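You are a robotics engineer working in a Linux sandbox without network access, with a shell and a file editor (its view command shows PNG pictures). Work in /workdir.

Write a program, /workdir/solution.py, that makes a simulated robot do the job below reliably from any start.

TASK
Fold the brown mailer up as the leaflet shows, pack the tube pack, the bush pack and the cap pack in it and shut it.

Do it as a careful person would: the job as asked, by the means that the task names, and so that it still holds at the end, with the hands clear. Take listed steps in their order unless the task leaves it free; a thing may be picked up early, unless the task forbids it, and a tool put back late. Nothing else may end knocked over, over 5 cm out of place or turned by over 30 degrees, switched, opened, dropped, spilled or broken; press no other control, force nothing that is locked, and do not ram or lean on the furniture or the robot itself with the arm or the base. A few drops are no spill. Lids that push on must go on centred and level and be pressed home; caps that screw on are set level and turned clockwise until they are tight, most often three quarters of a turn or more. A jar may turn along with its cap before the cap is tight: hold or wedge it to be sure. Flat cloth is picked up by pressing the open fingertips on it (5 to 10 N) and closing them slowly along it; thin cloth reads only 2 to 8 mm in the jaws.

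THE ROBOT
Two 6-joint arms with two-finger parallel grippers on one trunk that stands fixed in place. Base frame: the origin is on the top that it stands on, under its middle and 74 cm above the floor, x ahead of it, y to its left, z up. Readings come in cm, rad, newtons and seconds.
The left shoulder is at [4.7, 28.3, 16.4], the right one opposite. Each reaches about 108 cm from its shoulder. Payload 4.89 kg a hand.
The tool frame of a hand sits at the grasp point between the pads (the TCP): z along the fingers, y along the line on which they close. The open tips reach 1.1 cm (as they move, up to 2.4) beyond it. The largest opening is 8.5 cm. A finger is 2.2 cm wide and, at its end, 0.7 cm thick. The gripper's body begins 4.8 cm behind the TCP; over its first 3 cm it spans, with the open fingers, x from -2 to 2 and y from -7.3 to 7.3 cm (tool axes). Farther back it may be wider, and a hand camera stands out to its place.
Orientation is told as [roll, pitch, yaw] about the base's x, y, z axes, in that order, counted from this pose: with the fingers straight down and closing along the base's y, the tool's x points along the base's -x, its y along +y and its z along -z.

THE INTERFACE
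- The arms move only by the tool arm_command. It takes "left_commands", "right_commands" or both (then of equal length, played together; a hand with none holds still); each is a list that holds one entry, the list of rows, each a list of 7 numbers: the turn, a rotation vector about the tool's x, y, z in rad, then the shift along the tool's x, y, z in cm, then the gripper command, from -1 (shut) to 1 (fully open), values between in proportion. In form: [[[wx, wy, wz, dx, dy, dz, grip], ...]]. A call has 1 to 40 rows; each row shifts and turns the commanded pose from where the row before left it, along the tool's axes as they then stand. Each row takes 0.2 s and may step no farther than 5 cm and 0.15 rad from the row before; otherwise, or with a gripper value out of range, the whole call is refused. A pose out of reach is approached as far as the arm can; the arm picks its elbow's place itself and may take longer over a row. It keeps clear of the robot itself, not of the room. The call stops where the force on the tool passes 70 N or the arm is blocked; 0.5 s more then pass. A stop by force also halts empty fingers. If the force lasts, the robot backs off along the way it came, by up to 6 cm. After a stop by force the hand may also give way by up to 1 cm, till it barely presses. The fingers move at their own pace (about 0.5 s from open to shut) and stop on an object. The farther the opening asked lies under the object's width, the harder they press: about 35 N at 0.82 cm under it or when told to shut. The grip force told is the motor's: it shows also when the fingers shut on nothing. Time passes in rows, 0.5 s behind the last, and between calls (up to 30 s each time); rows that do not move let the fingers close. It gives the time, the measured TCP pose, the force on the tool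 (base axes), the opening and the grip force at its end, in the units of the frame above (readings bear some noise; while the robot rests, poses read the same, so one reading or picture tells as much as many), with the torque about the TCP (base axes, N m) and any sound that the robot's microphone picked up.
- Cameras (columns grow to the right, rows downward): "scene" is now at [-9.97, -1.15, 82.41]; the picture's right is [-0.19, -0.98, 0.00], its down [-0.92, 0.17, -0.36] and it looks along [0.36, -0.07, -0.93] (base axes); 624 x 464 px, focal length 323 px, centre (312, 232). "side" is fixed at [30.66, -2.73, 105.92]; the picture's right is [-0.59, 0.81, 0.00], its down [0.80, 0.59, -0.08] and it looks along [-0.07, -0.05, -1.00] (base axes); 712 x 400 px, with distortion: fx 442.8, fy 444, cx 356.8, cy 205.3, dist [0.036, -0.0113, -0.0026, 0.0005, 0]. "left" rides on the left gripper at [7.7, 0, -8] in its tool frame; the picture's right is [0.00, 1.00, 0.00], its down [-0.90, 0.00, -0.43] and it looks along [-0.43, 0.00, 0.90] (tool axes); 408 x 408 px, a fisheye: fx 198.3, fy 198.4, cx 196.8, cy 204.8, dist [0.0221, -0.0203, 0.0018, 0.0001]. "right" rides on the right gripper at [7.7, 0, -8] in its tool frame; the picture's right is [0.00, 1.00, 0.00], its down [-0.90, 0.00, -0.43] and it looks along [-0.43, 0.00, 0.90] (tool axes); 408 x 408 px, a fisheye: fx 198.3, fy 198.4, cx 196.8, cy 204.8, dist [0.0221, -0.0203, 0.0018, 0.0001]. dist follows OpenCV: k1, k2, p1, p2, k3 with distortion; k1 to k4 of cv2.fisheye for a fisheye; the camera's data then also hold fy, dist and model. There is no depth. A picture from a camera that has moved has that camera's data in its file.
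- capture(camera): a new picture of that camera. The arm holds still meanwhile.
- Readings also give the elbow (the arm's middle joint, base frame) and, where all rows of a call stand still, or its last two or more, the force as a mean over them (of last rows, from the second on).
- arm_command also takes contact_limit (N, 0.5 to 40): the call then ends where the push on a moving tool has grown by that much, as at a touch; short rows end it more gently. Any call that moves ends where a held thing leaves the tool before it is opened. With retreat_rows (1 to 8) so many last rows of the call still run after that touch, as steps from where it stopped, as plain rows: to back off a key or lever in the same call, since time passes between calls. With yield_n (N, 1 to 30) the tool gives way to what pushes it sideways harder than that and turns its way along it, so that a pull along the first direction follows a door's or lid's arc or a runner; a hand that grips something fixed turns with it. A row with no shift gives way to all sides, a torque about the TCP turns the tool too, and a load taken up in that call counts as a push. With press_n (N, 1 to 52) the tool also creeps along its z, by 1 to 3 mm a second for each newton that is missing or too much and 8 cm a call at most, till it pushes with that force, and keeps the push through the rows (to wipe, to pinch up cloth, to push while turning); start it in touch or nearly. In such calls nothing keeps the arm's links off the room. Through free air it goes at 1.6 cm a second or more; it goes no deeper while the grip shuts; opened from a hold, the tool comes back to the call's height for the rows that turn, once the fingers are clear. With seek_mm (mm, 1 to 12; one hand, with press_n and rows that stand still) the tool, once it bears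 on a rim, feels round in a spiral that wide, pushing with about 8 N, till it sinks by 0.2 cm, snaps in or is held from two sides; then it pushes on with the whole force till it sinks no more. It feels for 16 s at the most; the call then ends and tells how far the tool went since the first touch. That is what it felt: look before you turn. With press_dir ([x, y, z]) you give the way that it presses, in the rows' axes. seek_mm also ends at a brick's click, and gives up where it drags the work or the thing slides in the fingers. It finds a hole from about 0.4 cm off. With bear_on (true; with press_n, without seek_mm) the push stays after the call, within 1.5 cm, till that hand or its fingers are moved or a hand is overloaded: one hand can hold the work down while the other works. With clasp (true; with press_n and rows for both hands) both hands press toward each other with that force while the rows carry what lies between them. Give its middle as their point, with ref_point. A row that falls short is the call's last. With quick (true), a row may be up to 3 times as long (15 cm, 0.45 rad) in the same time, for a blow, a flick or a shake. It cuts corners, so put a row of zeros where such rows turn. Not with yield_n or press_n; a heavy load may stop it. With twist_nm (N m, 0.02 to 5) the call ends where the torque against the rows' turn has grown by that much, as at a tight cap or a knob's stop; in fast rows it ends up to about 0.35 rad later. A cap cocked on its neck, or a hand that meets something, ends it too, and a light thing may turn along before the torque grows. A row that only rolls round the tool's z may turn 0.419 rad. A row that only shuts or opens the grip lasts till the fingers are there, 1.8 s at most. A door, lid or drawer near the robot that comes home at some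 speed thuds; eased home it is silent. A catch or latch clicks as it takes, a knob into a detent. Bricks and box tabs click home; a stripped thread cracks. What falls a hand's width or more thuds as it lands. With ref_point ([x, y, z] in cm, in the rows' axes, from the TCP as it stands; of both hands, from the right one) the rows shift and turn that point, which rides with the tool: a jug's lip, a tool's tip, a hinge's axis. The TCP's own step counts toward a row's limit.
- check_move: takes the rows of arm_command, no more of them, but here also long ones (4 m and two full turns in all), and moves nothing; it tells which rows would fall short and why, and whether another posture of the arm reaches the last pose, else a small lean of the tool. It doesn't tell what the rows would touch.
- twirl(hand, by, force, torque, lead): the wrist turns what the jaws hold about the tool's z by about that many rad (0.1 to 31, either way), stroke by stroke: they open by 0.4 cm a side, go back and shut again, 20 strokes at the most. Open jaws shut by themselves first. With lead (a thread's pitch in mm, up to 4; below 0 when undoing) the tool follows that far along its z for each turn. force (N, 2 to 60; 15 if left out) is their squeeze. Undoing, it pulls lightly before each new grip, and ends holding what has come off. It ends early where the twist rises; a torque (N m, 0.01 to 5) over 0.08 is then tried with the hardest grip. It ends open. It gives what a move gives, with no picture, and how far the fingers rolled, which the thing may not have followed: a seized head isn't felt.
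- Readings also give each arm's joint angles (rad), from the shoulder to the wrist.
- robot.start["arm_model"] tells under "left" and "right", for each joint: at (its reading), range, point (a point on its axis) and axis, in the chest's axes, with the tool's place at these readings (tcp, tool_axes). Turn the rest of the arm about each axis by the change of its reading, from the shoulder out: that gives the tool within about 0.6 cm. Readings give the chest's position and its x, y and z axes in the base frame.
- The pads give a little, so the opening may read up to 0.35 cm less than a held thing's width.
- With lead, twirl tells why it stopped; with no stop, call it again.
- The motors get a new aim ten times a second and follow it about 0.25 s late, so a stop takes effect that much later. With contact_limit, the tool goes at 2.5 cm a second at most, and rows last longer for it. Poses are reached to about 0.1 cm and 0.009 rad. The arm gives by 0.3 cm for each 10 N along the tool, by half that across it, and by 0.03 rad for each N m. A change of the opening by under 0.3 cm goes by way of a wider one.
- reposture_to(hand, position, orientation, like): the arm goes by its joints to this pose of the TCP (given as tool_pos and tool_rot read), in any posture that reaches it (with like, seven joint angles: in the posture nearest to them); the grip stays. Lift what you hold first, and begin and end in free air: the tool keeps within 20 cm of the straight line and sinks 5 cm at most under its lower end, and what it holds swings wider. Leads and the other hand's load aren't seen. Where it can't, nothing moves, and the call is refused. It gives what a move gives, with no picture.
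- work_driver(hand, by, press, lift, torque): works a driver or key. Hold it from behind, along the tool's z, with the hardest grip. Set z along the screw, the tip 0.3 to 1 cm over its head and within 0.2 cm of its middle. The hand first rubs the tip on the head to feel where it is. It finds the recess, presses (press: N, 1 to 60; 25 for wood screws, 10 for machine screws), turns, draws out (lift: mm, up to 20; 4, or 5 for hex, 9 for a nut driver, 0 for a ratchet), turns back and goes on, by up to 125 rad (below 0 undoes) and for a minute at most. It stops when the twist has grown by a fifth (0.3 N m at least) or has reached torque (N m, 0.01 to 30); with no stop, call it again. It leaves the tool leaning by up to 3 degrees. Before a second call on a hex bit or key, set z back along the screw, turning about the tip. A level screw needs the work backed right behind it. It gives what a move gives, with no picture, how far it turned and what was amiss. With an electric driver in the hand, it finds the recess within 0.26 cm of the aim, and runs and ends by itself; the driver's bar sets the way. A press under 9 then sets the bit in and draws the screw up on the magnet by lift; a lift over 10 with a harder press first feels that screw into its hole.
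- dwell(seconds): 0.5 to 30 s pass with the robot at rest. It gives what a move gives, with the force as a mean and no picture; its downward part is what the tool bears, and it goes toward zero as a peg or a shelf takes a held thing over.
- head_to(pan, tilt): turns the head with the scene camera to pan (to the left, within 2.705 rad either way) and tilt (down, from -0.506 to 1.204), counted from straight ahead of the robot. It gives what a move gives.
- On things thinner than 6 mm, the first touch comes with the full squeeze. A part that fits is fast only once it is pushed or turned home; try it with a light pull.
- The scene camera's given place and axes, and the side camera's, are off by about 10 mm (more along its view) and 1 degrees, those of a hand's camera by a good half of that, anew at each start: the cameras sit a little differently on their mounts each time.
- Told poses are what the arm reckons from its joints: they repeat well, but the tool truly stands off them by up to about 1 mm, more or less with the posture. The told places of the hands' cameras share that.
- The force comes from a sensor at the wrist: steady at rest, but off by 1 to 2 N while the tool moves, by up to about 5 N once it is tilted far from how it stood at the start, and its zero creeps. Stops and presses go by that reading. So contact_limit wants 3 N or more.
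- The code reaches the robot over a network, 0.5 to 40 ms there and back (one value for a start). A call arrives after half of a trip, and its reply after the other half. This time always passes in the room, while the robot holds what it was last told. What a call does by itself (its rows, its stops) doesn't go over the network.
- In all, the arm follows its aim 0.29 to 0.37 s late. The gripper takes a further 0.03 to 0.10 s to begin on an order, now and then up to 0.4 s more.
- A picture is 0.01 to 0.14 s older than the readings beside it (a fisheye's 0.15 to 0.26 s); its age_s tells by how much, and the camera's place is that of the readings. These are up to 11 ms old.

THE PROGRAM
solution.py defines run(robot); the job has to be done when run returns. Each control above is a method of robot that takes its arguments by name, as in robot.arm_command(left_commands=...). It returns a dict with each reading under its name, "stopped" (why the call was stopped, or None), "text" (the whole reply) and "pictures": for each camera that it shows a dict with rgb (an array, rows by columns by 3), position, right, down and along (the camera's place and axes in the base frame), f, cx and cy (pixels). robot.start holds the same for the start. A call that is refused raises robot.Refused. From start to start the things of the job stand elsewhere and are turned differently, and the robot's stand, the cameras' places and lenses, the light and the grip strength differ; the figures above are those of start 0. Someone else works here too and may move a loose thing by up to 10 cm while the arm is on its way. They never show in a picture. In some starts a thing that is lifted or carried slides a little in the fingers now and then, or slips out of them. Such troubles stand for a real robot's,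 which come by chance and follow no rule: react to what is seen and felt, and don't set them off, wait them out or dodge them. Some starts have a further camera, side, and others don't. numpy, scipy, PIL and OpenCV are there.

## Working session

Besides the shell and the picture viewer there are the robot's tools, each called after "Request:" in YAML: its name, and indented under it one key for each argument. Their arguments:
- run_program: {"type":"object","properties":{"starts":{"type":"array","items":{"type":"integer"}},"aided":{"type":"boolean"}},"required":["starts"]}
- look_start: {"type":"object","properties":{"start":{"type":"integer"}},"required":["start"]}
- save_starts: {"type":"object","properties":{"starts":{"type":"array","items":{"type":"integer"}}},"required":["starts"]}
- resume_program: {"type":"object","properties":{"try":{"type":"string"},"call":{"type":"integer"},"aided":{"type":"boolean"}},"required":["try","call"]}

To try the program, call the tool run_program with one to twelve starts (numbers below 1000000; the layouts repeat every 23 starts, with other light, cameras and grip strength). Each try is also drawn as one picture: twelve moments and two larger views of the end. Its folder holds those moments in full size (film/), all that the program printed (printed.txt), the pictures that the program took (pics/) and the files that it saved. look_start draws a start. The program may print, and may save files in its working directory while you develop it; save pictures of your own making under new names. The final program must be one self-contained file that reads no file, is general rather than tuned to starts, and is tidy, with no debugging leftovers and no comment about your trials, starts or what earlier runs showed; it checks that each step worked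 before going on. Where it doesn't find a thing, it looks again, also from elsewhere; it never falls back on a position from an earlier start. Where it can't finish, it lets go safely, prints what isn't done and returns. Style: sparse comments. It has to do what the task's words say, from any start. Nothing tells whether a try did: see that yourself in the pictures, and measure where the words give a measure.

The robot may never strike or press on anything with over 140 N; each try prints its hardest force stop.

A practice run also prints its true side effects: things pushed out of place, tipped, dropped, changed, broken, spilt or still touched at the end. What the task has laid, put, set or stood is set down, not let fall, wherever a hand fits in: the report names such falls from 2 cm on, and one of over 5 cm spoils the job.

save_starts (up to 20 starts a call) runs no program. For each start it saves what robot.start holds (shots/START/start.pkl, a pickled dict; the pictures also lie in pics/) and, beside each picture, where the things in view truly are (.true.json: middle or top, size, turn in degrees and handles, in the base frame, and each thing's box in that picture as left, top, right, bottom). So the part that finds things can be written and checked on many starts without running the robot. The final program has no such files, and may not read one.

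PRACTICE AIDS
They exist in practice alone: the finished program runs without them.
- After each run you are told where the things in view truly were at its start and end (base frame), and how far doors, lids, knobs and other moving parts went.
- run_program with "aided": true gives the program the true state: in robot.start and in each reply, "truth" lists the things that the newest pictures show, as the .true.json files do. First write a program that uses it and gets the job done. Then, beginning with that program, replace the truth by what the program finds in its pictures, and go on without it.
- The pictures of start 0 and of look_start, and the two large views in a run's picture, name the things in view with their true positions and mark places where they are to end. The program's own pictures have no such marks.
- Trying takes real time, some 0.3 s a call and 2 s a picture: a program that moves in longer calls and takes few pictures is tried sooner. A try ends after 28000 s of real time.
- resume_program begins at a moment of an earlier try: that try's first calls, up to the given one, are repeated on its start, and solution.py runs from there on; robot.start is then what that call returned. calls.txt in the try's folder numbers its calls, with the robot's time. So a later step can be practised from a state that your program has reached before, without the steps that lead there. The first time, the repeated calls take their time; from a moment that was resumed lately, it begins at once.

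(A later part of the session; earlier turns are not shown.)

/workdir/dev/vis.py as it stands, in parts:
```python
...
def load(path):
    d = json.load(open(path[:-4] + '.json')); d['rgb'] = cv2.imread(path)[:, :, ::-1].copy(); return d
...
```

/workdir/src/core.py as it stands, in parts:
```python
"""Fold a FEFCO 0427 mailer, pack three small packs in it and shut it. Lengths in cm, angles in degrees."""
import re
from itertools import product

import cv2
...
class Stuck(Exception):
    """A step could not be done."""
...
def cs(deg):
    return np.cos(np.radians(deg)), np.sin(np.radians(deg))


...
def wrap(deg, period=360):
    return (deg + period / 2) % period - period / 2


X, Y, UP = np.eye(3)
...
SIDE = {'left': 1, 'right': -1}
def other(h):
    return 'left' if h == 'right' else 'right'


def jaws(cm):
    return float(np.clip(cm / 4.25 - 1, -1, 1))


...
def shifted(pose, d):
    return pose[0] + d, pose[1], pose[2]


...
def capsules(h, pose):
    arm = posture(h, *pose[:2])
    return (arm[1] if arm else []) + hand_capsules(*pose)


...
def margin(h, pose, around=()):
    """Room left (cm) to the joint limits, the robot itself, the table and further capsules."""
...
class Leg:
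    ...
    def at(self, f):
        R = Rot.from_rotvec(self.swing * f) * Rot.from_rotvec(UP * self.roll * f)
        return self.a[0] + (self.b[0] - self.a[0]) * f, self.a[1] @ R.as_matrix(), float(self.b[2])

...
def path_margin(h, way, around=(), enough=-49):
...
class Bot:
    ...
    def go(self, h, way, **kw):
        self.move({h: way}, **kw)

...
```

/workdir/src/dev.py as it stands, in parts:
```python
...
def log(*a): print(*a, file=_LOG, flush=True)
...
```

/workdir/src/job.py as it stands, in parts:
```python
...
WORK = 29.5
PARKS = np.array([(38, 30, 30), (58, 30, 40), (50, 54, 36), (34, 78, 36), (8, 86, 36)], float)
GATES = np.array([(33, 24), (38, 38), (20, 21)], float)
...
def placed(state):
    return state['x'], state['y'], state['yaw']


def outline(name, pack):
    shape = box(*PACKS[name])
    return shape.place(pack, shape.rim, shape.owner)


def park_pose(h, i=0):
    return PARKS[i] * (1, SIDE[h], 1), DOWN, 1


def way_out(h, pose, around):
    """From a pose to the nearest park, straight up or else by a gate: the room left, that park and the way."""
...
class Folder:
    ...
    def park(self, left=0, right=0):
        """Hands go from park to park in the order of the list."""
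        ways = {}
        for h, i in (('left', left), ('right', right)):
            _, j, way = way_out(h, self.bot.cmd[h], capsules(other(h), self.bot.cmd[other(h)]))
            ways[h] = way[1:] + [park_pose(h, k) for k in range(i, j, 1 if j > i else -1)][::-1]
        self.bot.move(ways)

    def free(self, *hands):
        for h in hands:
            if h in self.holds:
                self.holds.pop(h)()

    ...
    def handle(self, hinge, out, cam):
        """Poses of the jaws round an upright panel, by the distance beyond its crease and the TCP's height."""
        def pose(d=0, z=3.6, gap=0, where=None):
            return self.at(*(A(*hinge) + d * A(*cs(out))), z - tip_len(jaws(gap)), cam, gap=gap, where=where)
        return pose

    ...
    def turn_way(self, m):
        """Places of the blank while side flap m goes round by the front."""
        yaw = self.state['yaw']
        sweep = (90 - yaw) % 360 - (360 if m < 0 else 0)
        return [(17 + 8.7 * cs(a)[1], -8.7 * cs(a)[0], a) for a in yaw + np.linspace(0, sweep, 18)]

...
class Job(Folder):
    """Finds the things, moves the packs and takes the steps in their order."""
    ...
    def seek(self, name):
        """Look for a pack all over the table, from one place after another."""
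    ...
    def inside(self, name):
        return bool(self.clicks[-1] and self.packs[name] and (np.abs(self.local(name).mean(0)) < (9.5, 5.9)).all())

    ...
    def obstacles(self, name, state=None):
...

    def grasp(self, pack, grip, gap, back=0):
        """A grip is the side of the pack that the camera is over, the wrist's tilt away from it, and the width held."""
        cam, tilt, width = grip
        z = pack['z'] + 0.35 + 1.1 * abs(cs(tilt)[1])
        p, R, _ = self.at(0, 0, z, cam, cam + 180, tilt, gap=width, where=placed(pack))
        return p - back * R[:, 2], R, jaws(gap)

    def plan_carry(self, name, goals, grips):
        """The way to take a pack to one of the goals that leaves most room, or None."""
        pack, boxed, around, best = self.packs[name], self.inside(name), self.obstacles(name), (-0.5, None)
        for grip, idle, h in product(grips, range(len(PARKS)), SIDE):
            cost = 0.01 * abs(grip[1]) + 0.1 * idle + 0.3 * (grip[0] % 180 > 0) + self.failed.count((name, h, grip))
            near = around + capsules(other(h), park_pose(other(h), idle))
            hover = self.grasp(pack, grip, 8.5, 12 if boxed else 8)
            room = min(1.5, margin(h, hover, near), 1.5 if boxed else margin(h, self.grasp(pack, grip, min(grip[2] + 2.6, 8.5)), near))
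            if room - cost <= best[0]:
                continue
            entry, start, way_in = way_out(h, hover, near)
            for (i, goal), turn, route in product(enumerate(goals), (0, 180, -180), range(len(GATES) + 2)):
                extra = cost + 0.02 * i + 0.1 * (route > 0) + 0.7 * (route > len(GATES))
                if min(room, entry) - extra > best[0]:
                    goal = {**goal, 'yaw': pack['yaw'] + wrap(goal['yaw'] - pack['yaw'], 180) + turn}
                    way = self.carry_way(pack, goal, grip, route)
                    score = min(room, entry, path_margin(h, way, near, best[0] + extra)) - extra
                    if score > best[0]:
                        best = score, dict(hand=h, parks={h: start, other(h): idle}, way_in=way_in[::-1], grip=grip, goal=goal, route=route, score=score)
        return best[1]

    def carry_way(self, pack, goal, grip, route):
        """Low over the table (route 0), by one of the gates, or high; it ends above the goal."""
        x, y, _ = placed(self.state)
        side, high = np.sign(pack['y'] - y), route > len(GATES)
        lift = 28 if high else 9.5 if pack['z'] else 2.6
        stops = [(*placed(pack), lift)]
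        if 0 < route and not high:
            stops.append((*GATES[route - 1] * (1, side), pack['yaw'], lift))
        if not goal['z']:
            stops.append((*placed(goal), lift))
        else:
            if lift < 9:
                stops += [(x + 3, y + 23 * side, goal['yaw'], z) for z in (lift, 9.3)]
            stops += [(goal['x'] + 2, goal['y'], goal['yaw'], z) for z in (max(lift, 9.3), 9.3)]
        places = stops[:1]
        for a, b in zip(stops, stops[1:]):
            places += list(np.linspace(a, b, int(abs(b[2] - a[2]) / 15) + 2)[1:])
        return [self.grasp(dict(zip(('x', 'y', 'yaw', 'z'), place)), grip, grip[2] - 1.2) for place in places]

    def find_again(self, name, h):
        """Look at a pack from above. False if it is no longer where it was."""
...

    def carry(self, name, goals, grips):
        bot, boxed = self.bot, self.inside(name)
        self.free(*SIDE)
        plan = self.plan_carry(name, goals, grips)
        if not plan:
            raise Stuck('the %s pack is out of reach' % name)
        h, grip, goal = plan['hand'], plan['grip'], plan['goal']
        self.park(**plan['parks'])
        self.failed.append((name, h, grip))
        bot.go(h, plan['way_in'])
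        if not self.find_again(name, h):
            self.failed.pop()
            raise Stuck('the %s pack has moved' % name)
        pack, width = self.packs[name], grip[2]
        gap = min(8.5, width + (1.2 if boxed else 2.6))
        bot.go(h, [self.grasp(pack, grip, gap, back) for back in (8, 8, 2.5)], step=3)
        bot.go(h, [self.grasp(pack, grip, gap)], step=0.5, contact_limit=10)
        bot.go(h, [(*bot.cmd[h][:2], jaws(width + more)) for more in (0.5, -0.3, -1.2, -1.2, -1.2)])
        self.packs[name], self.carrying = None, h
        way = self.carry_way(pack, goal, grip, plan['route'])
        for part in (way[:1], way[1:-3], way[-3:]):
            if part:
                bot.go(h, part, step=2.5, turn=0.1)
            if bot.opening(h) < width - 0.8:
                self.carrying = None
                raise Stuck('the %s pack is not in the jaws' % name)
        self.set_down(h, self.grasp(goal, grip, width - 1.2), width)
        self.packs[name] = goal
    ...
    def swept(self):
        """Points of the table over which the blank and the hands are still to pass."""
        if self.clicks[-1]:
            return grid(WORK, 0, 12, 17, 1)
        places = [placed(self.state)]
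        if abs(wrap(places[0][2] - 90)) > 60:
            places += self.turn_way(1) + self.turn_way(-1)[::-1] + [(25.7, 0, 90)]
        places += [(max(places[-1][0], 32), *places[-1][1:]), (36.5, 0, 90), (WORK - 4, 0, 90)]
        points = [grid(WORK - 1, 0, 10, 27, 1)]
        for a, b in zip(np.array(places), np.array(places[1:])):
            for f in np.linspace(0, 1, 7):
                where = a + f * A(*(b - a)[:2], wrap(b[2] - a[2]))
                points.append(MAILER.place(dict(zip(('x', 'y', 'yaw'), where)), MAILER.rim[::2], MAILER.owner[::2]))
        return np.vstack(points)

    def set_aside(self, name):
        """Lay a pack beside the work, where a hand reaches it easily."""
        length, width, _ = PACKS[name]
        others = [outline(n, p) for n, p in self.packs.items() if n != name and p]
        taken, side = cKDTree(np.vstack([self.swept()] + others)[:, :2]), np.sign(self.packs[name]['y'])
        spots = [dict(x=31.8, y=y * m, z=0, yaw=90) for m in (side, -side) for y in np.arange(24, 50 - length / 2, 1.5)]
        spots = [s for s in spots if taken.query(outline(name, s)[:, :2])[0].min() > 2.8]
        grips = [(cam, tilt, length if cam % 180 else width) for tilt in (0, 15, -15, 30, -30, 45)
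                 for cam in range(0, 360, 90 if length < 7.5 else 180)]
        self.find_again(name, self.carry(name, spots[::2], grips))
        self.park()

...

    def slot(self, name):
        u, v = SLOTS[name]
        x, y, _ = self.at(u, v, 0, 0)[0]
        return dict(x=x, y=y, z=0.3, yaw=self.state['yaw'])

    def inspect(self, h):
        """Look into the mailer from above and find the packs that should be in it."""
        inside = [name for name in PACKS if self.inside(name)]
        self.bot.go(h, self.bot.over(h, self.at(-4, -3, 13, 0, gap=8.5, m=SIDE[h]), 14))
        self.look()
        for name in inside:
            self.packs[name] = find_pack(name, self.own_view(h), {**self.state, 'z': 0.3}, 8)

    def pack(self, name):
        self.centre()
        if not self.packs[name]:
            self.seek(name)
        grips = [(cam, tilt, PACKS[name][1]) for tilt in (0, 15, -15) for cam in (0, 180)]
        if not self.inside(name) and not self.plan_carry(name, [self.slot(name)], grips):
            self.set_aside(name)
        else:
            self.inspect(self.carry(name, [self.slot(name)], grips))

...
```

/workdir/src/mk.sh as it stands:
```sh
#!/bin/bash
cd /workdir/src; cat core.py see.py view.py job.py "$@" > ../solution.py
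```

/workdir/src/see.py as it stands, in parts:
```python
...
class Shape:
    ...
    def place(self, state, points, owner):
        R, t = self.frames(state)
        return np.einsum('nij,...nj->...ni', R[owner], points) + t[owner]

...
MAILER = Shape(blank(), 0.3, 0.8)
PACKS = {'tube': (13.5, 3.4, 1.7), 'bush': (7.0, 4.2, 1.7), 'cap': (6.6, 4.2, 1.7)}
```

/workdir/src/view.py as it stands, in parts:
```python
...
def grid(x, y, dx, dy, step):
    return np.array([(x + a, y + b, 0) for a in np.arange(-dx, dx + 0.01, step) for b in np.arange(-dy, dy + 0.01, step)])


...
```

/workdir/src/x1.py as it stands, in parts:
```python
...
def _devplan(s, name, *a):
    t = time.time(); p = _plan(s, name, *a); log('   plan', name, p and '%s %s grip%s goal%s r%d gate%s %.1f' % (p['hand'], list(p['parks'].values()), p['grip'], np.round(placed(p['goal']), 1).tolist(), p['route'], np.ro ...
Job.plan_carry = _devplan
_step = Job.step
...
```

```bash
cd /workdir/src; python3 - <<'E'
s=open('job.py').read()
a=s.index("    def grasp(self, pack"); b=s.index("    def carry_way(")
s=s[:a]+'''    def grasp(self, pack, grip, gap, back=0):
        z = pack['z'] + 0.35 + 1.1 * abs(cs(grip.tilt)[1])
        p, R, _ = self.at(grip.along, 0, z, grip.cam, grip.cam + 180, grip.tilt, gap=grip.width, where=placed(pack))
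        return p - back * R[:, 2], R, jaws(gap)

    def plan_carry(self, name, goals):
        """The way to take a pack to one of the goals that leaves most room, or None."""
        pack, around, best = self.packs[name], self.obstacles(name), (-0.5, None)
        for grip, idle, h in product(grips(name), range(len(PARKS)), SIDE):
            cost = grip.cost + 0.1 * idle + self.failed.count((name, h, grip))
            if best[0] >= 1.5 - cost or pack['z'] and not grip.fits_box:
                continue
            near = around + capsules(other(h), park_pose(other(h), idle))
            hover, grasp = self.grasp(pack, grip, 8.5, 12 if pack['z'] else 8), self.grasp(pack, grip, grip.width + 2.6)
            room = min(1.5, margin(h, hover, near), 1.5 if pack['z'] else margin(h, grasp, near))
            if best[0] >= room - cost:
                continue
            entry, start, way_in = way_out(h, hover, near)
            for (i, goal), turn, route in product(enumerate(goals), (0, 180, -180), range(len(GATES) + 2)):
                extra = cost + 0.02 * i + 0.7 * (goal['z'] < goals[0]['z']) + 0.1 * (route > 0) + 0.9 * (route > len(GATES))
                if best[0] >= min(room, entry) - extra or goal['z'] and not grip.fits_box:
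                    continue
                goal = {**goal, 'yaw': pack['yaw'] + wrap(goal['yaw'] - pack['yaw'], 180) + turn}
                if margin(h, self.grasp(goal, grip, 6, 12 if goal['z'] else 10), near) - extra > best[0]:
                    way = self.carry_way(pack, goal, grip, route)
                    score = min(room, entry, path_margin(h, way, near, best[0] + extra)) - extra
                    if score > best[0]:
                        best = score, (h, grip, goal, route, {h: start, other(h): idle}, way_in[::-1], score)
        return best[1]

'''+s[b:]
s=s.replace("grip, grip[2] - 1.2) for place in places]","grip, grip.width - 1.2) for place in places]")
s=s.replace('''    def carry(self, name, goals, grips):
        bot, boxed = self.bot, self.inside(name)
        self.free(*SIDE)
        plan = self.plan_carry(name, goals, grips)
        if not plan:
            raise Stuck('the %s pack is out of reach' % name)
        h, grip, goal = plan['hand'], plan['grip'], plan['goal']
        self.park(**plan['parks'])
        self.failed.append((name, h, grip))
        bot.go(h, plan['way_in'])
''','''    def carry(self, name, goals):
        bot, plan = self.bot, self.plan_carry(name, goals)
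        if not plan:
            raise Stuck('the %s pack is out of reach' % name)
        h, grip, goal, route, parks, way_in, _ = plan
        self.free(*SIDE)
        self.park(**parks)
        self.failed.append((name, h, grip))
        bot.go(h, way_in)
''')
s=s.replace('''        pack, width = self.packs[name], grip[2]
        gap = min(8.5, width + (1.2 if boxed else 2.6))''','''        pack, width = self.packs[name], grip.width
        gap = width + (1.2 if pack['z'] else 2.6)''')
s=s.replace("grip, plan['route'])","grip, route)")
s=s.replace('''        self.failed.pop()
        return h
''','''        self.failed.pop()
        if goal['z']:
            self.inspect(h)
        else:
            self.find_again(name, h)
            self.park()
''')
a=s.index("    def set_aside(self"); b=s.index("    def slot(self")
s=s[:a]+'''    def spots(self, name):
        """Free places beside the work at which a hand reaches a pack easily."""
        others = [outline(n, p) for n, p in self.packs.items() if n != name and p]
        taken, side = cKDTree(np.vstack([self.swept()] + others)[:, :2]), np.sign(self.packs[name]['y'])
        spots = [dict(x=x, y=y * m, z=0, yaw=90) for x, m in product((31.8, 25), (side, -side))
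                 for y in np.arange(24, 50 - PACKS[name][0] / 2, 1.5)]
        return [s for s in spots if taken.query(outline(name, s)[:, :2])[0].min() > 2.8][::2]

    def clear_away(self, name):
        if not self.packs[name]:
            self.seek(name)
        if not self.out_of_way(name):
            self.carry(name, self.spots(name))

    def out_of_way(self, name):
        if not self.packs[name]:
            return False
        now, least = (cKDTree(P[:, :2]).query(outline(name, self.packs[name])[:, :2])[0].min()
                      for P in (MAILER.place(self.state, MAILER.rim, MAILER.owner), self.swept()))
        return least > np.clip(now - 0.2, 0.6, 1.2)

'''+s[b:]
s=s.replace('''        grips = [(cam, tilt, PACKS[name][1]) for tilt in (0, 15, -15) for cam in (0, 180)]
        if not self.inside(name) and not self.plan_carry(name, [self.slot(name)], grips):
            self.set_aside(name)
        else:
            self.inspect(self.carry(name, [self.slot(name)], grips))''','''        self.carry(name, [self.slot(name)] + ([] if self.inside(name) else self.spots(name)))''')
s=s.replace("points = [grid(WORK - 1, 0, 10, 27, 1)]","points = [grid(WORK + 1, 0, 5, 27.5, 1)]")
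s=s.replace('''def outline(name, pack):''','''Grip = namedtuple('Grip', 'cost cam tilt along width fits_box')


def grips(name):
    """Ways to hold a pack: the side that the camera is over, the wrist's tilt away from it, the place along the pack."""
    length, width, _ = PACKS[name]
    kinds = [(0, 0, width), (180, 0, width)]
    kinds += [(cam, along, width) for cam in (0, 180) for along in (-4, 4)] if length > 7.5 else [(90, 0, length), (270, 0, length)]
    return sorted(Grip(0.01 * abs(tilt) + 0.2 * (i > 1), cam, tilt, along, held, abs(tilt) < 20 and held == width)
                  for tilt in (0, 15, -15, 30, -30, 45) for i, (cam, along, held) in enumerate(kinds))


def outline(name, pack):''')
open('job.py','w').write(s)
s=open('core.py').read()
s=s.replace("import re\n","import re\nfrom collections import namedtuple\n")
open('core.py','w').write(s)
s=open('x1.py').read()
a=s.index("log('   plan'"); b=s.index("; return p\n")
s=s[:a]+"log('   plan', name, '%.0f,%.0f,%.0f' % placed(s.packs[name]), p and '%s c%d t%d a%d goal%s r%d %s gate%s %.1f' % (p[0], *p[1][1:4], np.round(placed(p[2]), 1).tolist(), p[3], list(p[4].values()), np.round(p[5][1][0][:2]).tolist(), p[6]), '%.1fs' % (time.time() - t))"+s[b:]
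open('x1.py','w').write(s)
E
./mk.sh dev.py x1.py; time python3 fake.py all 2>&1 | cut -c1-150 > /tmp/f.txt; grep -v -e "^   find" -e "^real" -e "^time" -e "^DONE" -e " 1\.[2-5] 0\..s" /tmp/f.txt | head -150; grep -c DONE /tmp/f.txt; grep -c plan /tmp/f.txt
```

```text
start 0
   plan tube 18,-35,138 left c180 t-15 a0 goal[31.8, -30.0, 270.0] r0 [0, 1] gate[33.0, -24.0] 0.5 0.7s
   plan cap 3,26,66 right c180 t0 a0 goal[30.6, -4.3, -90.0] r0 [0, 4] gate[33.0, 24.0] 1.1 0.4s
start 1
   plan tube 22,-38,138 left c0 t0 a0 goal[29.8, -0.0, 90.0] r0 [0, 1] gate[33.0, -24.0] 0.7 0.7s
   plan cap 7,28,148 right c90 t0 a0 goal[31.8, 24.0, 90.0] r0 [0, 4] gate[33.0, 24.0] 0.2 0.5s
start 2
   plan cap 6,29,-68 right c0 t0 a0 goal[30.6, -4.3, -90.0] r1 [0, 4] gate[33.0, 24.0] 0.5 0.5s
start 3
   plan bush 7,20,172 right c0 t-15 a0 goal[31.8, 24.0, 90.0] r0 [0, 4] gate[4.0, 20.0] 0.2 2.2s
start 4
   plan tube 23,-56,-28 right c0 t-15 a0 goal[31.8, -27.0, 90.0] r0 [3, 0] gate[26.0, -57.0] 0.6 1.1s
   plan bush 23,32,175 right c0 t0 a0 goal[30.6, 4.3, 90.0] r0 [0, 1] gate[33.0, 24.0] 1.0 0.5s
start 5
   plan bush 25,40,151 left c0 t30 a0 goal[25.0, -34.5, 270.0] r0 [0, 0] gate[29.0, 38.0] 1.2 1.4s
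   plan tube 32,-38,90 right c0 t0 a0 goal[29.8, -0.0, 90.0] r0 [0, 0] gate[32.0, -38.0] 0.5 1.4s
start 6
   plan tube 15,-30,170 left c180 t-15 a0 goal[31.8, -30.0, 270.0] r0 [0, 1] gate[18.0, -30.0] 0.5 1.1s
   plan cap 17,36,58 right c270 t-15 a0 goal[31.8, 24.0, 90.0] r0 [0, 1] gate[33.0, 24.0] 0.3 0.5s
start 7
   plan tube 20,-45,-119 left c0 t15 a0 goal[31.8, -27.0, -270.0] r0 [0, 1] gate[33.0, -24.0] 0.5 0.8s
   plan cap 6,23,-15 right c0 t15 a0 goal[30.6, -4.3, -90.0] r0 [0, 4] gate[3.0, 23.0] 0.9 1.0s
start 8
   plan cap 15,32,155 right c180 t-15 a0 goal[30.6, -4.3, -90.0] r2 [0, 4] gate[33.0, 24.0] 0.7 0.7s
start 9
   plan cap 17,-33,121 left c270 t-15 a0 goal[31.8, -24.0, 90.0] r0 [0, 1] gate[19.0, -32.0] 0.3 0.6s
start 10
   plan tube 0,-27,123 left c0 t0 a0 goal[29.8, -0.0, 270.0] r0 [0, 4] gate[0.0, -27.0] 1.1 0.4s
   plan bush 21,31,-6 right c0 t0 a0 goal[30.6, 4.3, -90.0] r0 [0, 1] gate[33.0, 24.0] 1.0 0.4s
   plan cap 0,29,9 right c0 t0 a0 goal[30.6, -4.3, -90.0] r0 [0, 4] gate[0.0, 29.0] 0.3 0.9s
start 11
   plan tube 19,-41,-107 left c0 t15 a-4 goal[25.0, -28.5, -270.0] r0 [0, 1] gate[33.0, -24.0] -0.0 1.2s
start 12
   plan bush 24,43,61 right c180 t0 a0 goal[30.6, 4.3, 90.0] r0 [0, 1] gate[33.0, 24.0] 0.9 0.5s
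start 13
   plan tube 32,-38,90 right c0 t0 a0 goal[29.8, -0.0, 90.0] r0 [0, 0] gate[32.0, -38.0] 0.7 2.6s
start 14
   plan tube 20,-38,-66 left c180 t0 a4 goal[31.8, -27.0, -90.0] r0 [0, 1] gate[33.0, -24.0] 0.1 0.5s
   plan cap 9,24,-53 right c0 t15 a0 goal[30.6, -4.3, -90.0] r0 [0, 4] gate[33.0, 24.0] 0.9 0.4s
start 15
   MARGIN grab+2 left 7 16 0.1 [ 40.9 -10.3  13.6]
   MARGIN grab+2 right 7 16 0.1 [ 30.9 -17.9  21.6]
   plan tube 27,-54,-148 right c0 t15 a0 goal[31.8, -27.0, -90.0] r0 [2, 0] gate[29.0, -52.0] 0.6 1.0s
   plan bush 15,21,-62 left c180 t15 a0 goal[30.6, 4.3, -90.0] r2 [0, 0] gate[16.0, 19.0] 0.7 1.0s
start 16
   plan cap 9,16,86 left c0 t15 a0 goal[31.8, -45.0, 270.0] r1 [0, 1] gate[9.0, 13.0] 1.1 0.5s
   plan tube 27,-60,-138 right c0 t0 a0 goal[29.8, -0.0, -90.0] r2 [3, 0] gate[27.0, -60.0] 0.5 4.2s
start 17
   plan cap 18,31,-173 right c180 t-15 a0 goal[31.8, 30.0, -270.0] r0 [0, 1] gate[20.0, 32.0] 0.5 0.8s
start 18
   MARGIN drag+1 right 14 79 -0.7 [ 12.  -18.9   3.6]
   plan tube 24,44,179 right c0 t0 a0 goal[29.8, -0.0, 90.0] r0 [0, 1] gate[33.0, 24.0] 1.1 0.3s
start 19
   plan tube 23,-36,176 left c0 t0 a0 goal[29.8, -0.0, 90.0] r0 [0, 1] gate[33.0, -24.0] 1.0 0.8s
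   plan bush 31,33,94 left c0 t0 a0 goal[30.6, 4.3, 90.0] r0 [0, 0] gate[31.0, 33.0] 1.1 0.7s
   plan cap 8,29,14 left c270 t-30 a0 goal[31.8, 39.0, 90.0] r0 [0, 0] gate[10.0, 24.0] 0.2 0.5s
start 20
   plan cap 15,-28,18 left c0 t-30 a0 goal[31.8, -45.0, 90.0] r0 [0, 1] gate[19.0, -27.0] 1.1 0.2s
   MARGIN drag+1 right 8 60 -0.7 [ 11.1 -18.7   3.6]
start 21
   plan bush 4,24,28 right c0 t0 a0 goal[30.6, 4.3, -90.0] r0 [0, 3] gate[4.0, 24.0] 0.6 0.9s
   plan cap 19,30,84 right c180 t0 a0 goal[30.6, -4.3, 90.0] r0 [0, 4] gate[33.0, 24.0] 0.7 0.6s
start 22
   plan tube 32,-38,90 right c0 t0 a0 goal[29.8, -0.0, 90.0] r0 [0, 0] gate[32.0, -38.0] 0.7 2.4s
   plan bush 20,36,66 right c180 t15 a0 goal[30.6, 4.3, 90.0] r0 [0, 1] gate[33.0, 24.0] 0.5 0.5s
23
102
real	1m28.786s
user	1m28.743s
sys	0m0.122s
```

```bash
cd /workdir/src; python3 - <<'E'
s=open('job.py').read()
s=s.replace("if margin(h, self.grasp(goal, grip, 6, 12 if goal['z'] else 10), near) - extra > best[0]:","if goal['z'] or margin(h, shifted(self.grasp(goal, grip, 6), 10 * UP), near) - extra > best[0]:")
open('job.py','w').write(s)
E
./mk.sh dev.py x1.py; cat > ../dev/t9.py <<'E'
src='/workdir/src/'
exec(''.join(open(src+f).read() for f in ('core.py','see.py','view.py','job.py')))
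import glob,json
j=Job.__new__(Job); j.packs={}; j.clicks={1:0,-1:0}; j.failed=[]
for n in (9,18,20):
    T={}
    for k in (n+46,n+23,n):
        for f in glob.glob(f'/workdir/shots/{k}/pics/*.true.json'):
            for t in json.load(open(f))['things']: T[t['name']]=t
    t=T['brown mailer']; j.state=dict(x=t['centre'][0],y=t['centre'][1],yaw=t['yaw']); print(n,j.state)
    for m in (1,-1):
      print(' reach',m,[round(min(margin(h, j.at(u, 0, 0, 0, m=m)) for u in (17.5, 25)),1) for h in SIDE])
      for h,cam in product(SIDE,(90,270)):
        G=j.handle((17.51*m,0),90-90*m,cam); poses=[G(2.4,3.2,8.5)]+[G(where=w) for w in j.turn_way(m)]
        near=capsules(other(h),park_pose(other(h),1))
        print('  ',m,h,cam,round(path_margin(h,poses,near),1),' '.join('%.0f'%margin(h,p,near) for p in poses))
    print([np.round(G(where=w)[0][:2]).tolist() for w in j.turn_way(-1)])
E
python3 ../dev/t9.py
```

```text
9 {'x': 20.9, 'y': 6.8, 'yaw': -125.0}
 reach 1 [np.float64(-0.2), np.float64(-0.2)]
   1 left 90 -4.5 3 -5 -2 -1 -3 -1 2 6 8 7 7 7 8 8 8 8 8 6 4
   1 left 270 -50 -0 -5 -2 -1 -3 -4 -3 1 6 8 8 8 8 6 3 -0 -1 3 4
   1 right 90 -50 3 0 3 1 -0 -1 -2 3 5 7 8 8 8 8 8 8 8 8 6
   1 right 270 -0.7 -0 -0 3 1 -0 -1 1 3 5 7 7 7 8 8 8 8 8 8 8
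 reach -1 [np.float64(4.7), np.float64(-1.7)]
   -1 left 90 0.0 5 0 3 4 6 7 8 8 8 8 8 8 8 8 8 8 8 8 6
   -1 left 270 1.7 5 2 3 4 6 7 7 7 7 8 8 8 8 8 8 8 8 8 8
   -1 right 90 4.1 8 4 7 8 7 7 7 7 8 8 8 8 8 8 8 8 7 6 4
   -1 right 270 -50 8 -1 2 6 8 8 8 8 8 8 7 5 3 1 -1 -1 1 4 4
[[20.0, 19.0], [23.0, 19.0], [25.0, 18.0], [28.0, 16.0], [30.0, 14.0], [32.0, 12.0], [34.0, 10.0], [35.0, 7.0], [36.0, 4.0], [36.0, 2.0], [37.0, -1.0], [36.0, -4.0], [35.0, -7.0], [34.0, -10.0], [32.0, -12.0], [30.0, -14.0], [28.0, -16.0], [26.0, -18.0]]
18 {'x': 15.3, 'y': 12.6, 'yaw': -89.0}
 reach 1 [np.float64(2.2), np.float64(2.2)]
   1 left 90 -2.6 5 -3 -2 0 3 7 8 7 7 7 8 8 8 8 8 8 8 6 4
   1 left 270 -50 2 -3 -3 -4 -2 2 6 8 8 8 8 8 6 4 1 -2 0 3 4
   1 right 90 -50 5 -0 -1 -0 -1 3 5 6 8 8 8 8 8 8 8 8 8 8 6
   1 right 270 -0.7 2 -0 -1 -0 1 3 5 6 7 7 7 8 8 8 8 8 8 8 8
 reach -1 [-50.0, np.float64(1.3)]
   -1 left 90 -50 -50 0 -1 -0 -2 3 4 6 8 8 8 8 8 8 8 8 8 8 6
   -1 left 270 -10.6 -50 0 -1 -0 1 3 4 6 7 7 7 8 8 8 8 8 8 8 8
   -1 right 90 -5.8 -4 -2 -2 -0 3 6 8 7 7 7 8 8 8 8 8 8 8 6 4
   -1 right 270 -50 -6 -2 -3 -4 -2 1 6 8 8 8 8 8 6 4 1 -2 0 3 4
[[8.0, 17.0], [11.0, 19.0], [15.0, 19.0], [19.0, 19.0], [22.0, 19.0], [26.0, 18.0], [29.0, 16.0], [31.0, 13.0], [34.0, 10.0], [35.0, 7.0], [36.0, 4.0], [37.0, 0.0], [36.0, -4.0], [35.0, -7.0], [34.0, -10.0], [31.0, -13.0], [29.0, -16.0], [26.0, -18.0]]
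20 {'x': 14.5, 'y': 8.3, 'yaw': -81.0}
 reach 1 [np.float64(3.2), np.float64(2.5)]
   1 left 90 -2.1 8 -2 -0 2 6 8 7 7 7 7 8 8 8 8 8 8 8 6 4
   1 left 270 -50 5 -2 -4 -3 0 4 8 8 8 8 8 8 5 3 0 -2 0 3 4
   1 right 90 -50 5 -1 -0 -2 2 4 5 7 8 8 8 8 8 8 8 8 8 8 6
   1 right 270 -0.7 5 -1 -0 1 2 4 5 7 7 7 8 8 8 8 8 8 8 8 8
 reach -1 [-50.0, np.float64(2.6)]
   -1 left 90 -50 -7 1 -0 -1 -0 0 4 5 7 8 8 8 8 8 8 8 8 8 6
   -1 left 270 -5.6 -10 1 -0 -1 -0 2 4 5 7 7 7 8 8 8 8 8 8 8 8
   -1 right 90 -7.3 -6 -1 -3 -2 1 4 8 8 7 7 7 8 8 8 8 8 8 6 4
   -1 right 270 -50 -8 -1 -3 -3 -4 -1 3 8 8 8 8 8 7 4 1 -1 -0 3 4
[[6.0, 16.0], [9.0, 18.0], [13.0, 19.0], [16.0, 20.0], [20.0, 19.0], [24.0, 18.0], [27.0, 17.0], [30.0, 14.0], [33.0, 12.0], [35.0, 8.0], [36.0, 5.0], [37.0, 1.0], [36.0, -3.0], [35.0, -6.0], [34.0, -10.0], [32.0, -13.0], [29.0, -16.0], [26.0, -18.0]]
```

```bash
cd /workdir/src; python3 - <<'E'
s=open('job.py').read()
s=s.replace("return [(17 + 8.7 * cs(a)[1], -8.7 * cs(a)[0], a) for a in yaw + np.linspace(0, sweep, 18)]",
"return [(17 + 8.7 * cs(a)[1], aside - 8.7 * cs(a)[0], a) for a, aside in np.linspace((yaw, 4 * m), (yaw + sweep, 0), 18)]")
open('job.py','w').write(s)
E
./mk.sh dev.py x1.py; python3 ../dev/t9.py | grep -e "1 right 270" -e "-1 right 90" -e "^[0-9]";  time python3 fake.py all 2>&1 | cut -c1-150 > /tmp/f.txt; grep -v -e "^   find" -e "^real" -e "^time" -e "^DONE" -e " 1\.[0-5] .\..s" /tmp/f.txt | head -150; grep -c DONE /tmp/f.txt; grep -c plan /tmp/f.txt
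```

```text
9 {'x': 20.9, 'y': 6.8, 'yaw': -125.0}
   1 right 270 -3.5 -0 -3 -0 2 2 2 3 4 5 7 7 7 8 8 8 8 8 8 8
   -1 right 90 4.4 8 6 8 8 8 7 7 7 7 8 8 8 8 8 8 8 7 6 4
   -1 right 270 -50 8 1 3 7 8 8 8 8 8 8 8 6 4 1 -1 -1 1 4 4
18 {'x': 15.3, 'y': 12.6, 'yaw': -89.0}
   1 right 270 2.4 2 3 2 3 3 4 6 7 7 7 7 8 8 8 8 8 8 8 8
   -1 right 90 -5.0 -4 1 1 2 5 8 8 7 7 7 7 8 8 8 8 8 8 6 4
   -1 right 270 -50 -6 1 1 -1 -1 2 6 8 8 8 8 8 7 4 1 -1 -0 3 4
20 {'x': 14.5, 'y': 8.3, 'yaw': -81.0}
   1 right 270 2.6 5 3 3 3 4 5 7 8 7 7 7 8 8 8 8 8 8 8 8
   -1 right 90 -6.9 -6 0 1 1 3 6 8 8 7 7 7 8 8 8 8 8 8 6 4
   -1 right 270 -50 -8 0 1 0 -1 0 4 8 8 8 8 8 7 5 2 -1 -0 3 4
start 0
start 1
   plan cap 7,28,148 right c180 t0 a0 goal[30.6, -4.3, 90.0] r0 [0, 4] gate[33.0, 24.0] 0.3 0.5s
start 2
start 3
   plan bush 7,20,172 right c0 t-15 a0 goal[30.6, 4.3, 90.0] r0 [0, 4] gate[4.0, 20.0] 0.9 0.8s
start 4
start 5
start 6
   plan tube 15,-30,170 left c180 t-15 a0 goal[31.8, -30.0, 270.0] r0 [0, 1] gate[18.0, -30.0] 0.5 1.2s
   plan cap 17,36,58 right c270 t-15 a0 goal[31.8, 24.0, 90.0] r0 [0, 1] gate[33.0, 24.0] 0.3 0.5s
start 7
   plan cap 6,23,-15 right c180 t-15 a0 goal[30.6, -4.3, -90.0] r0 [0, 4] gate[3.0, 23.0] 0.9 0.7s
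start 8
   plan cap 15,32,155 right c180 t-15 a0 goal[30.6, -4.3, -90.0] r2 [0, 4] gate[33.0, 24.0] 0.7 0.8s
start 9
start 10
   plan cap 0,29,9 right c0 t0 a0 goal[30.6, -4.3, -90.0] r1 [0, 4] gate[0.0, 29.0] 0.3 1.0s
start 11
   plan tube 19,-41,-107 left c0 t15 a-4 goal[29.8, -0.0, -270.0] r0 [0, 1] gate[33.0, -24.0] 0.5 1.0s
start 12
start 13
start 14
   plan tube 20,-38,-66 left c180 t0 a4 goal[29.8, -0.0, -90.0] r0 [0, 1] gate[33.0, -24.0] 0.8 0.4s
   plan cap 9,24,-53 right c0 t15 a0 goal[30.6, -4.3, -90.0] r0 [0, 4] gate[33.0, 24.0] 0.9 0.4s
start 15
   MARGIN grab+2 left 7 16 0.1 [ 40.9 -10.3  13.6]
   MARGIN grab+2 right 7 16 0.1 [ 30.9 -17.9  21.6]
   plan bush 15,21,-62 left c180 t15 a0 goal[30.6, 4.3, -90.0] r2 [0, 0] gate[16.0, 19.0] 0.7 0.6s
start 16
start 17
   plan cap 18,31,-173 right c180 t-15 a0 goal[31.8, 30.0, -270.0] r0 [0, 1] gate[20.0, 32.0] 0.5 0.7s
start 18
start 19
   plan cap 8,29,14 left c270 t-30 a0 goal[31.8, 39.0, 90.0] r0 [0, 0] gate[10.0, 24.0] 0.2 0.4s
start 20
start 21
   plan bush 4,24,28 right c180 t15 a0 goal[30.6, 4.3, 90.0] r1 [0, 4] gate[33.0, 24.0] 0.8 0.7s
start 22
   plan bush 20,36,66 right c180 t15 a0 goal[30.6, 4.3, 90.0] r0 [0, 1] gate[33.0, 24.0] 0.5 0.6s
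23
95
real	1m9.015s
user	1m9.085s
sys	0m0.104s
```

Request:
run_program:
  starts: [0,9,4,16]
  aided: true

```text
start 0: the program ran to its end; ended at 533 s after 335 calls; force stops 0; side effects: none; picture: runs/046_start0/film.png
truly, at the start (base frame, cm): brown mailer middle [27.7, -2.8, 0.2], turned 96.0 degrees; tube pack middle [18.3, -35.0, 0.9], turned 138.0 degrees; brown mailer inside top [27.3, -2.9, 0.3], turned 96.0 degrees; bush pack middle [11.9, 20.2, 0.9], turned 90.0 degrees; cap pack middle [3.0, 26.4, 0.9], turned 66.0 degrees; brown mailer right front ear middle [35.5, 10.6, 0.2], turned to -0.0 degrees (shut 90.0, open 0.0); brown mailer right inner wall middle [25.7, 17.8, 0.2], turned to 0.0 degrees (shut 90.0, open 0.0); brown mailer right wall top middle [26.1, 14.3, 0.2], turned to 0.0 degrees (shut 90.0, open 0.0); brown mailer right outer wall middle [26.4, 10.7, 0.2], turned to -0.0 degrees (shut 90.0, open 0.0); brown mailer left front ear middle [37.9, -14.5, 0.2], turned to -0.0 degrees (shut 90.0, open 0.0); brown mailer front wall middle [36.8, -1.9, 0.2], turned to 0.0 degrees (shut 90.0, open 0.0); brown mailer left inner wall middle [29.8, -23.4, 0.2], turned to 0.0 degrees (shut 90.0, open 0.0); brown mailer left wall top middle [29.4, -19.9, 0.2], turned to 0.0 degrees (shut 90.0, open 0.0); brown mailer left outer wall middle [29.1, -16.4, 0.2], turned to -0.0 degrees (shut 90.0, open 0.0); brown mailer right back ear middle [17.5, 8.9, 0.2], turned to 0.0 degrees (shut 90.0, open 0.0)
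truly, at the end (base frame, cm): brown mailer middle [29.6, -0.3, 0.2], turned 89.0 degrees; tube pack middle [25.6, 0.2, 1.2], turned 89.0 degrees; brown mailer inside top [29.2, -0.3, 0.3], turned 89.0 degrees; bush pack middle [30.5, 3.6, 1.2], turned 89.0 degrees; cap pack middle [3.0, 26.4, 0.9], turned 66.0 degrees; brown mailer right lid wing middle [22.6, 11.5, 12.4], turned to 0.6 degrees (shut 90.0, open 0.0); brown mailer left lid wing middle [22.2, -11.8, 12.4], turned to 0.1 degrees (shut 90.0, open 0.0); brown mailer left wall top middle [29.5, -10.3, 6.7], turned to 87.5 degrees (shut 90.0, open 0.0); brown mailer right wall top middle [29.8, 9.8, 6.7], turned to 78.7 degrees (shut 90.0, open 0.0); brown mailer left front ear middle [33.1, -10.3, 3.5], turned to 89.5 degrees (shut 90.0, open 0.0); brown mailer right front ear middle [33.4, 9.7, 3.5], turned to 89.5 degrees (shut 90.0, open 0.0); brown mailer left outer wall middle [29.5, -10.6, 3.4], turned to 89.5 degrees (shut 90.0, open 0.0); brown mailer right outer wall middle [29.8, 10.1, 3.4], turned to 89.6 degrees (shut 90.0, open 0.0); brown mailer left inner wall middle [29.5, -9.9, 3.5], turned to 91.8 degrees (shut 90.0, open 0.0); brown mailer right inner wall middle [29.8, 9.4, 3.6], turned to 100.6 degrees (shut 90.0, open 0.0); brown mailer left back ear middle [25.9, -10.2, 3.5], turned to 89.5 degrees (shut 90.0, open 0.0)
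truly, parts that move: brown mailer right front ear turns from 90 (shut) to 0 (open) degrees: -0 at the start, -25.4 to 150.9 on the way, 89.5 at the end; brown mailer right inner wall turns from 90 (shut) to 0 (open) degrees: 0 at the start, 0 to 142.3 on the way, 100.6 at the end; brown mailer right wall top turns from 90 (shut) to 0 (open) degrees: 0 at the start, -0.2 to 82.7 on the way, 78.7 at the end; brown mailer right outer wall turns from 90 (shut) to 0 (open) degrees: -0 at the start, -0.1 to 90.5 on the way, 89.6 at the end; brown mailer left front ear turns from 90 (shut) to 0 (open) degrees: -0 at the start, -22.2 to 144.2 on the way, 89.5 at the end; brown mailer front wall turns from 90 (shut) to 0 (open) degrees: 0 at the start, -17.9 to 146 on the way, 84 at the end; brown mailer left inner wall turns from 90 (shut) to 0 (open) degrees: 0 at the start, 0 to 141.9 on the way, 91.8 at the end; brown mailer left wall top turns from 90 (shut) to 0 (open) degrees: 0 at the start, -0.2 to 89.3 on the way, 87.5 at the end

start 9: the program ran to its end; ended at 571 s after 365 calls; force stops 0; side effects: none; picture: runs/046_start9/film.png
truly, at the start (base frame, cm): brown mailer middle [20.9, 6.8, 0.2], turned -125.0 degrees; tube pack middle [25.8, 37.5, 0.9], turned -92.0 degrees; brown mailer inside top [21.2, 6.5, 0.3], turned -125.0 degrees; bush pack middle [9.9, -20.8, 0.9], turned -33.0 degrees; cap pack middle [17.2, -33.4, 0.9], turned 121.0 degrees; leaflet middle [55.8, 9.5, 13.3], turned -75.0 degrees; brown mailer left lid wing middle [42.5, 5.7, 0.2], turned to 0.0 degrees (shut 90.0, open 0.0); brown mailer left back ear middle [35.6, 11.9, 0.2], turned to 0.0 degrees (shut 90.0, open 0.0); brown mailer left inner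 wall middle [32.9, 23.7, 0.2], turned to 0.0 degrees (shut 90.0, open 0.0); brown mailer tuck flap middle [42.8, -8.7, 0.2], turned to -0.0 degrees (shut 90.0, open 0.0); brown mailer left wall top middle [30.8, 20.8, 0.2], turned to 0.0 degrees (shut 90.0, open 0.0); supply carton middle [63.5, -41.0, 5.0], turned -94.0 degrees; brown mailer left outer wall middle [28.8, 17.9, 0.2], turned to -0.0 degrees (shut 90.0, open 0.0); brown mailer lid middle [35.7, -3.7, 0.2], turned to -0.0 degrees (shut 90.0, open 0.0); brown mailer right lid wing middle [29.0, -13.2, 0.2], turned to 0.0 degrees (shut 90.0, open 0.0); brown mailer back wall middle [28.4, 1.5, 0.2], turned to -0.0 degrees (shut 90.0, open 0.0)
truly, at the end (base frame, cm): brown mailer middle [28.2, 0.3, 0.2], turned 89.0 degrees; tube pack middle [25.8, 37.5, 0.9], turned -92.0 degrees; brown mailer inside top [27.8, 0.3, 0.3], turned 89.0 degrees; bush pack middle [32.1, -36.9, 0.9], turned -81.0 degrees; cap pack middle [31.7, -46.4, 0.9], turned -90.0 degrees; brown mailer right lid wing middle [21.4, 11.9, 12.4], turned to 0.2 degrees (shut 90.0, open 0.0); brown mailer left lid wing middle [21.2, -11.3, 12.4], turned to 0.6 degrees (shut 90.0, open 0.0); brown mailer right wall top middle [28.3, 10.3, 6.7], turned to 79.7 degrees (shut 90.0, open 0.0); brown mailer left wall top middle [28.1, -9.8, 6.7], turned to 89.9 degrees (shut 90.0, open 0.0); brown mailer right front ear middle [31.9, 10.2, 3.5], turned to 89.5 degrees (shut 90.0, open 0.0); brown mailer left front ear middle [31.7, -9.8, 3.5], turned to 89.5 degrees (shut 90.0, open 0.0); brown mailer right outer wall middle [28.3, 10.6, 3.4], turned to 89.6 degrees (shut 90.0, open 0.0); brown mailer right inner wall middle [28.3, 9.9, 3.6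], turned to 99.6 degrees (shut 90.0, open 0.0); brown mailer left outer wall middle [28.1, -10.1, 3.4], turned to 89.5 degrees (shut 90.0, open 0.0); leaflet middle [56.3, 9.7, 13.3], turned -76.0 degrees; brown mailer left inner wall middle [28.1, -9.4, 3.5], turned to 89.4 degrees (shut 90.0, open 0.0)
truly, parts that move: brown mailer left lid wing turns from 90 (shut) to 0 (open) degrees: 0 at the start, 0 to 0.8 on the way, 0.6 at the end; brown mailer left back ear turns from 90 (shut) to 0 (open) degrees: 0 at the start, 0 to 129.8 on the way, 89.5 at the end; brown mailer left inner wall turns from 90 (shut) to 0 (open) degrees: 0 at the start, 0 to 143.5 on the way, 89.4 at the end; brown mailer tuck flap turns from 90 (shut) to 0 (open) degrees: -0 at the start, -0 to 7.8 on the way, 1.3 at the end; brown mailer left wall top turns from 90 (shut) to 0 (open) degrees: 0 at the start, -4.5 to 91.1 on the way, 89.9 at the end; brown mailer left outer wall turns from 90 (shut) to 0 (open) degrees: -0 at the start, -1.4 to 90.8 on the way, 89.5 at the end; brown mailer lid turns from 90 (shut) to 0 (open) degrees: -0 at the start, -0 to 8.1 on the way, 1.1 at the end; brown mailer right lid wing turns from 90 (shut) to 0 (open) degrees: 0 at the start, 0 to 0.3 on the way, 0.2 at the end

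start 4: the program ran to its end; ended at 709 s after 440 calls; force stops 1, the hardest at 70 N; side effects: none; picture: runs/046_start4/film.png
truly, at the start (base frame, cm): brown mailer middle [18.3, -5.5, 0.2], turned 80.0 degrees; tube pack middle [23.2, -55.7, 0.9], turned -28.0 degrees; brown mailer inside top [17.9, -5.4, 0.3], turned 80.0 degrees; bush pack middle [23.4, 31.7, 0.9], turned 175.0 degrees; cap pack middle [28.5, 23.3, 0.9], turned 167.0 degrees; brown mailer right front ear middle [29.3, 5.5, 0.2], turned to -0.0 degrees (shut 90.0, open 0.0); brown mailer right inner wall middle [21.7, 15.0, 0.2], turned to 0.0 degrees (shut 90.0, open 0.0); brown mailer right wall top middle [21.1, 11.5, 0.2], turned to 0.0 degrees (shut 90.0, open 0.0); brown mailer right outer wall middle [20.6, 7.9, 0.2], turned to -0.0 degrees (shut 90.0, open 0.0); brown mailer front wall middle [27.3, -7.0, 0.2], turned to 0.0 degrees (shut 90.0, open 0.0)
truly, at the end (base frame, cm): brown mailer middle [30.5, 0.2, 0.2], turned 89.0 degrees; tube pack middle [26.4, 0.1, 1.2], turned 89.0 degrees; brown mailer inside top [30.1, 0.2, 0.3], turned 89.0 degrees; bush pack middle [31.7, 4.2, 1.2], turned 90.0 degrees; cap pack middle [31.2, -4.1, 1.2], turned 89.0 degrees; brown mailer right wall top middle [30.7, 10.2, 6.8], turned to 73.3 degrees (shut 90.0, open 0.0); brown mailer left wall top middle [30.3, -9.8, 6.7], turned to 87.0 degrees (shut 90.0, open 0.0); brown mailer right front ear middle [34.3, 10.2, 3.5], turned to 89.5 degrees (shut 90.0, open 0.0); brown mailer left front ear middle [33.9, -9.9, 3.5], turned to 89.5 degrees (shut 90.0, open 0.0); brown mailer right outer wall middle [30.7, 10.6, 3.4], turned to 89.8 degrees (shut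 90.0, open 0.0); brown mailer right lid wing middle [30.0, 9.5, 4.3], turned to 89.0 degrees (shut 90.0, open 0.0); brown mailer right inner wall middle [30.7, 9.9, 3.6], turned to 105.8 degrees (shut 90.0, open 0.0); brown mailer left outer wall middle [30.3, -10.1, 3.4], turned to 89.5 degrees (shut 90.0, open 0.0); brown mailer left lid wing middle [29.7, -9.0, 4.3], turned to 89.0 degrees (shut 90.0, open 0.0); brown mailer left inner wall middle [30.3, -9.4, 3.5], turned to 92.4 degrees (shut 90.0, open 0.0); brown mailer right back ear middle [27.1, 10.3, 3.5], turned to 89.5 degrees (shut 90.0, open 0.0)
truly, parts that move: brown mailer right front ear turns from 90 (shut) to 0 (open) degrees: -0 at the start, -26 to 147.9 on the way, 89.5 at the end; brown mailer right inner wall turns from 90 (shut) to 0 (open) degrees: 0 at the start, 0 to 144.3 on the way, 105.8 at the end; brown mailer right wall top turns from 90 (shut) to 0 (open) degrees: 0 at the start, -0.3 to 80.5 on the way, 73.3 at the end; brown mailer right outer wall turns from 90 (shut) to 0 (open) degrees: -0 at the start, -2.3 to 90.5 on the way, 89.8 at the end; brown mailer front wall turns from 90 (shut) to 0 (open) degrees: 0 at the start, -19 to 147.5 on the way, 84 at the end; brown mailer left front ear turns from 90 (shut) to 0 (open) degrees: -0 at the start, -26 to 148.2 on the way, 89.5 at the end; brown mailer left outer wall turns from 90 (shut) to 0 (open) degrees: -0 at the start, -0 to 90.4 on the way, 89.5 at the end; brown mailer left wall top turns from 90 (shut) to 0 (open) degrees: 0 at the start, -0.4 to 92.5 on the way, 87 at the end

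start 16: the program ran to its end; ended at 507 s after 315 calls; force stops 1, the hardest at 95 N; side effects: none; picture: runs/046_start16/film.png
truly, at the start (base frame, cm): brown mailer middle [21.5, -15.2, 0.2], turned 123.0 degrees; tube pack middle [27.4, -60.0, 0.9], turned -138.0 degrees; brown mailer inside top [21.1, -15.4, 0.3], turned 123.0 degrees; bush pack middle [23.0, 16.7, 0.9], turned 20.0 degrees; cap pack middle [9.1, 16.1, 0.9], turned 86.0 degrees; brown mailer left front ear middle [35.9, -21.0, 0.2], turned to -0.0 degrees (shut 90.0, open 0.0); brown mailer front wall middle [29.2, -10.3, 0.2], turned to 0.0 degrees (shut 90.0, open 0.0); brown mailer left outer wall middle [28.8, -26.7, 0.2], turned to -0.0 degrees (shut 90.0, open 0.0); brown mailer right front ear middle [22.3, 0.3, 0.2], turned to -0.0 degrees (shut 90.0, open 0.0); brown mailer left wall top middle [30.7, -29.7, 0.2], turned to 0.0 degrees (shut 90.0, open 0.0); brown mailer left inner wall middle [32.6, -32.7, 0.2], turned to 0.0 degrees (shut 90.0, open 0.0); brown mailer right outer wall middle [14.2, -3.7, 0.2], turned to -0.0 degrees (shut 90.0, open 0.0); brown mailer left back ear middle [20.6, -30.7, 0.2], turned to 0.0 degrees (shut 90.0, open 0.0)
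truly, at the end (base frame, cm): brown mailer middle [27.6, 0.3, 0.2], turned 94.0 degrees; tube pack middle [24.1, 0.0, 1.2], turned 91.0 degrees; brown mailer inside top [27.2, 0.3, 0.3], turned 94.0 degrees; bush pack middle [31.8, 35.0, 0.9], turned 90.0 degrees; cap pack middle [31.8, -45.1, 0.9], turned -90.0 degrees; brown mailer right wall top middle [27.0, 10.3, 6.7], turned to 85.9 degrees (shut 90.0, open 0.0); brown mailer right front ear middle [30.5, 10.5, 3.5], turned to 89.5 degrees (shut 90.0, open 0.0); brown mailer right lid wing middle [19.8, 11.4, 12.4], turned to 0.3 degrees (shut 90.0, open 0.0); brown mailer right inner wall middle [27.0, 9.9, 3.5], turned to 93.5 degrees (shut 90.0, open 0.0); brown mailer right outer wall middle [27.0, 10.6, 3.4], turned to 89.5 degrees (shut 90.0, open 0.0); brown mailer right back ear middle [23.5, 10.0, 3.5], turned to 89.5 degrees (shut 90.0, open 0.0); brown mailer lid middle [20.5, -0.2, 12.3], turned to -1.2 degrees (shut 90.0, open 0.0); brown mailer tuck flap middle [19.5, -0.2, 20.9], turned to -0.5 degrees (shut 90.0, open 0.0); brown mailer front wall middle [33.8, 0.7, 3.4], turned to 85.6 degrees (shut 90.0, open 0.0); brown mailer left wall top middle [28.3, -9.7, 6.7], turned to 89.6 degrees (shut 90.0, open 0.0); brown mailer back wall middle [21.5, -0.1, 3.4], turned to 84.7 degrees (shut 90.0, open 0.0)
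truly, parts that move: brown mailer left front ear turns from 90 (shut) to 0 (open) degrees: -0 at the start, -26.3 to 151 on the way, 89.5 at the end; brown mailer front wall turns from 90 (shut) to 0 (open) degrees: 0 at the start, -17.7 to 147.6 on the way, 85.6 at the end; brown mailer left outer wall turns from 90 (shut) to 0 (open) degrees: -0 at the start, -0 to 90.4 on the way, 89.5 at the end; brown mailer right front ear turns from 90 (shut) to 0 (open) degrees: -0 at the start, -26.3 to 151 on the way, 89.5 at the end; brown mailer left wall top turns from 90 (shut) to 0 (open) degrees: 0 at the start, -0.2 to 90.8 on the way, 89.6 at the end; brown mailer left inner wall turns from 90 (shut) to 0 (open) degrees: 0 at the start, 0 to 144 on the way, 89.8 at the end; brown mailer right outer wall turns from 90 (shut) to 0 (open) degrees: -0 at the start, -2.1 to 90.5 on the way, 89.5 at the end; brown mailer left back ear turns from 90 (shut) to 0 (open) degrees: 0 at the start, 0 to 131.2 on the way, 89.5 at the end
```

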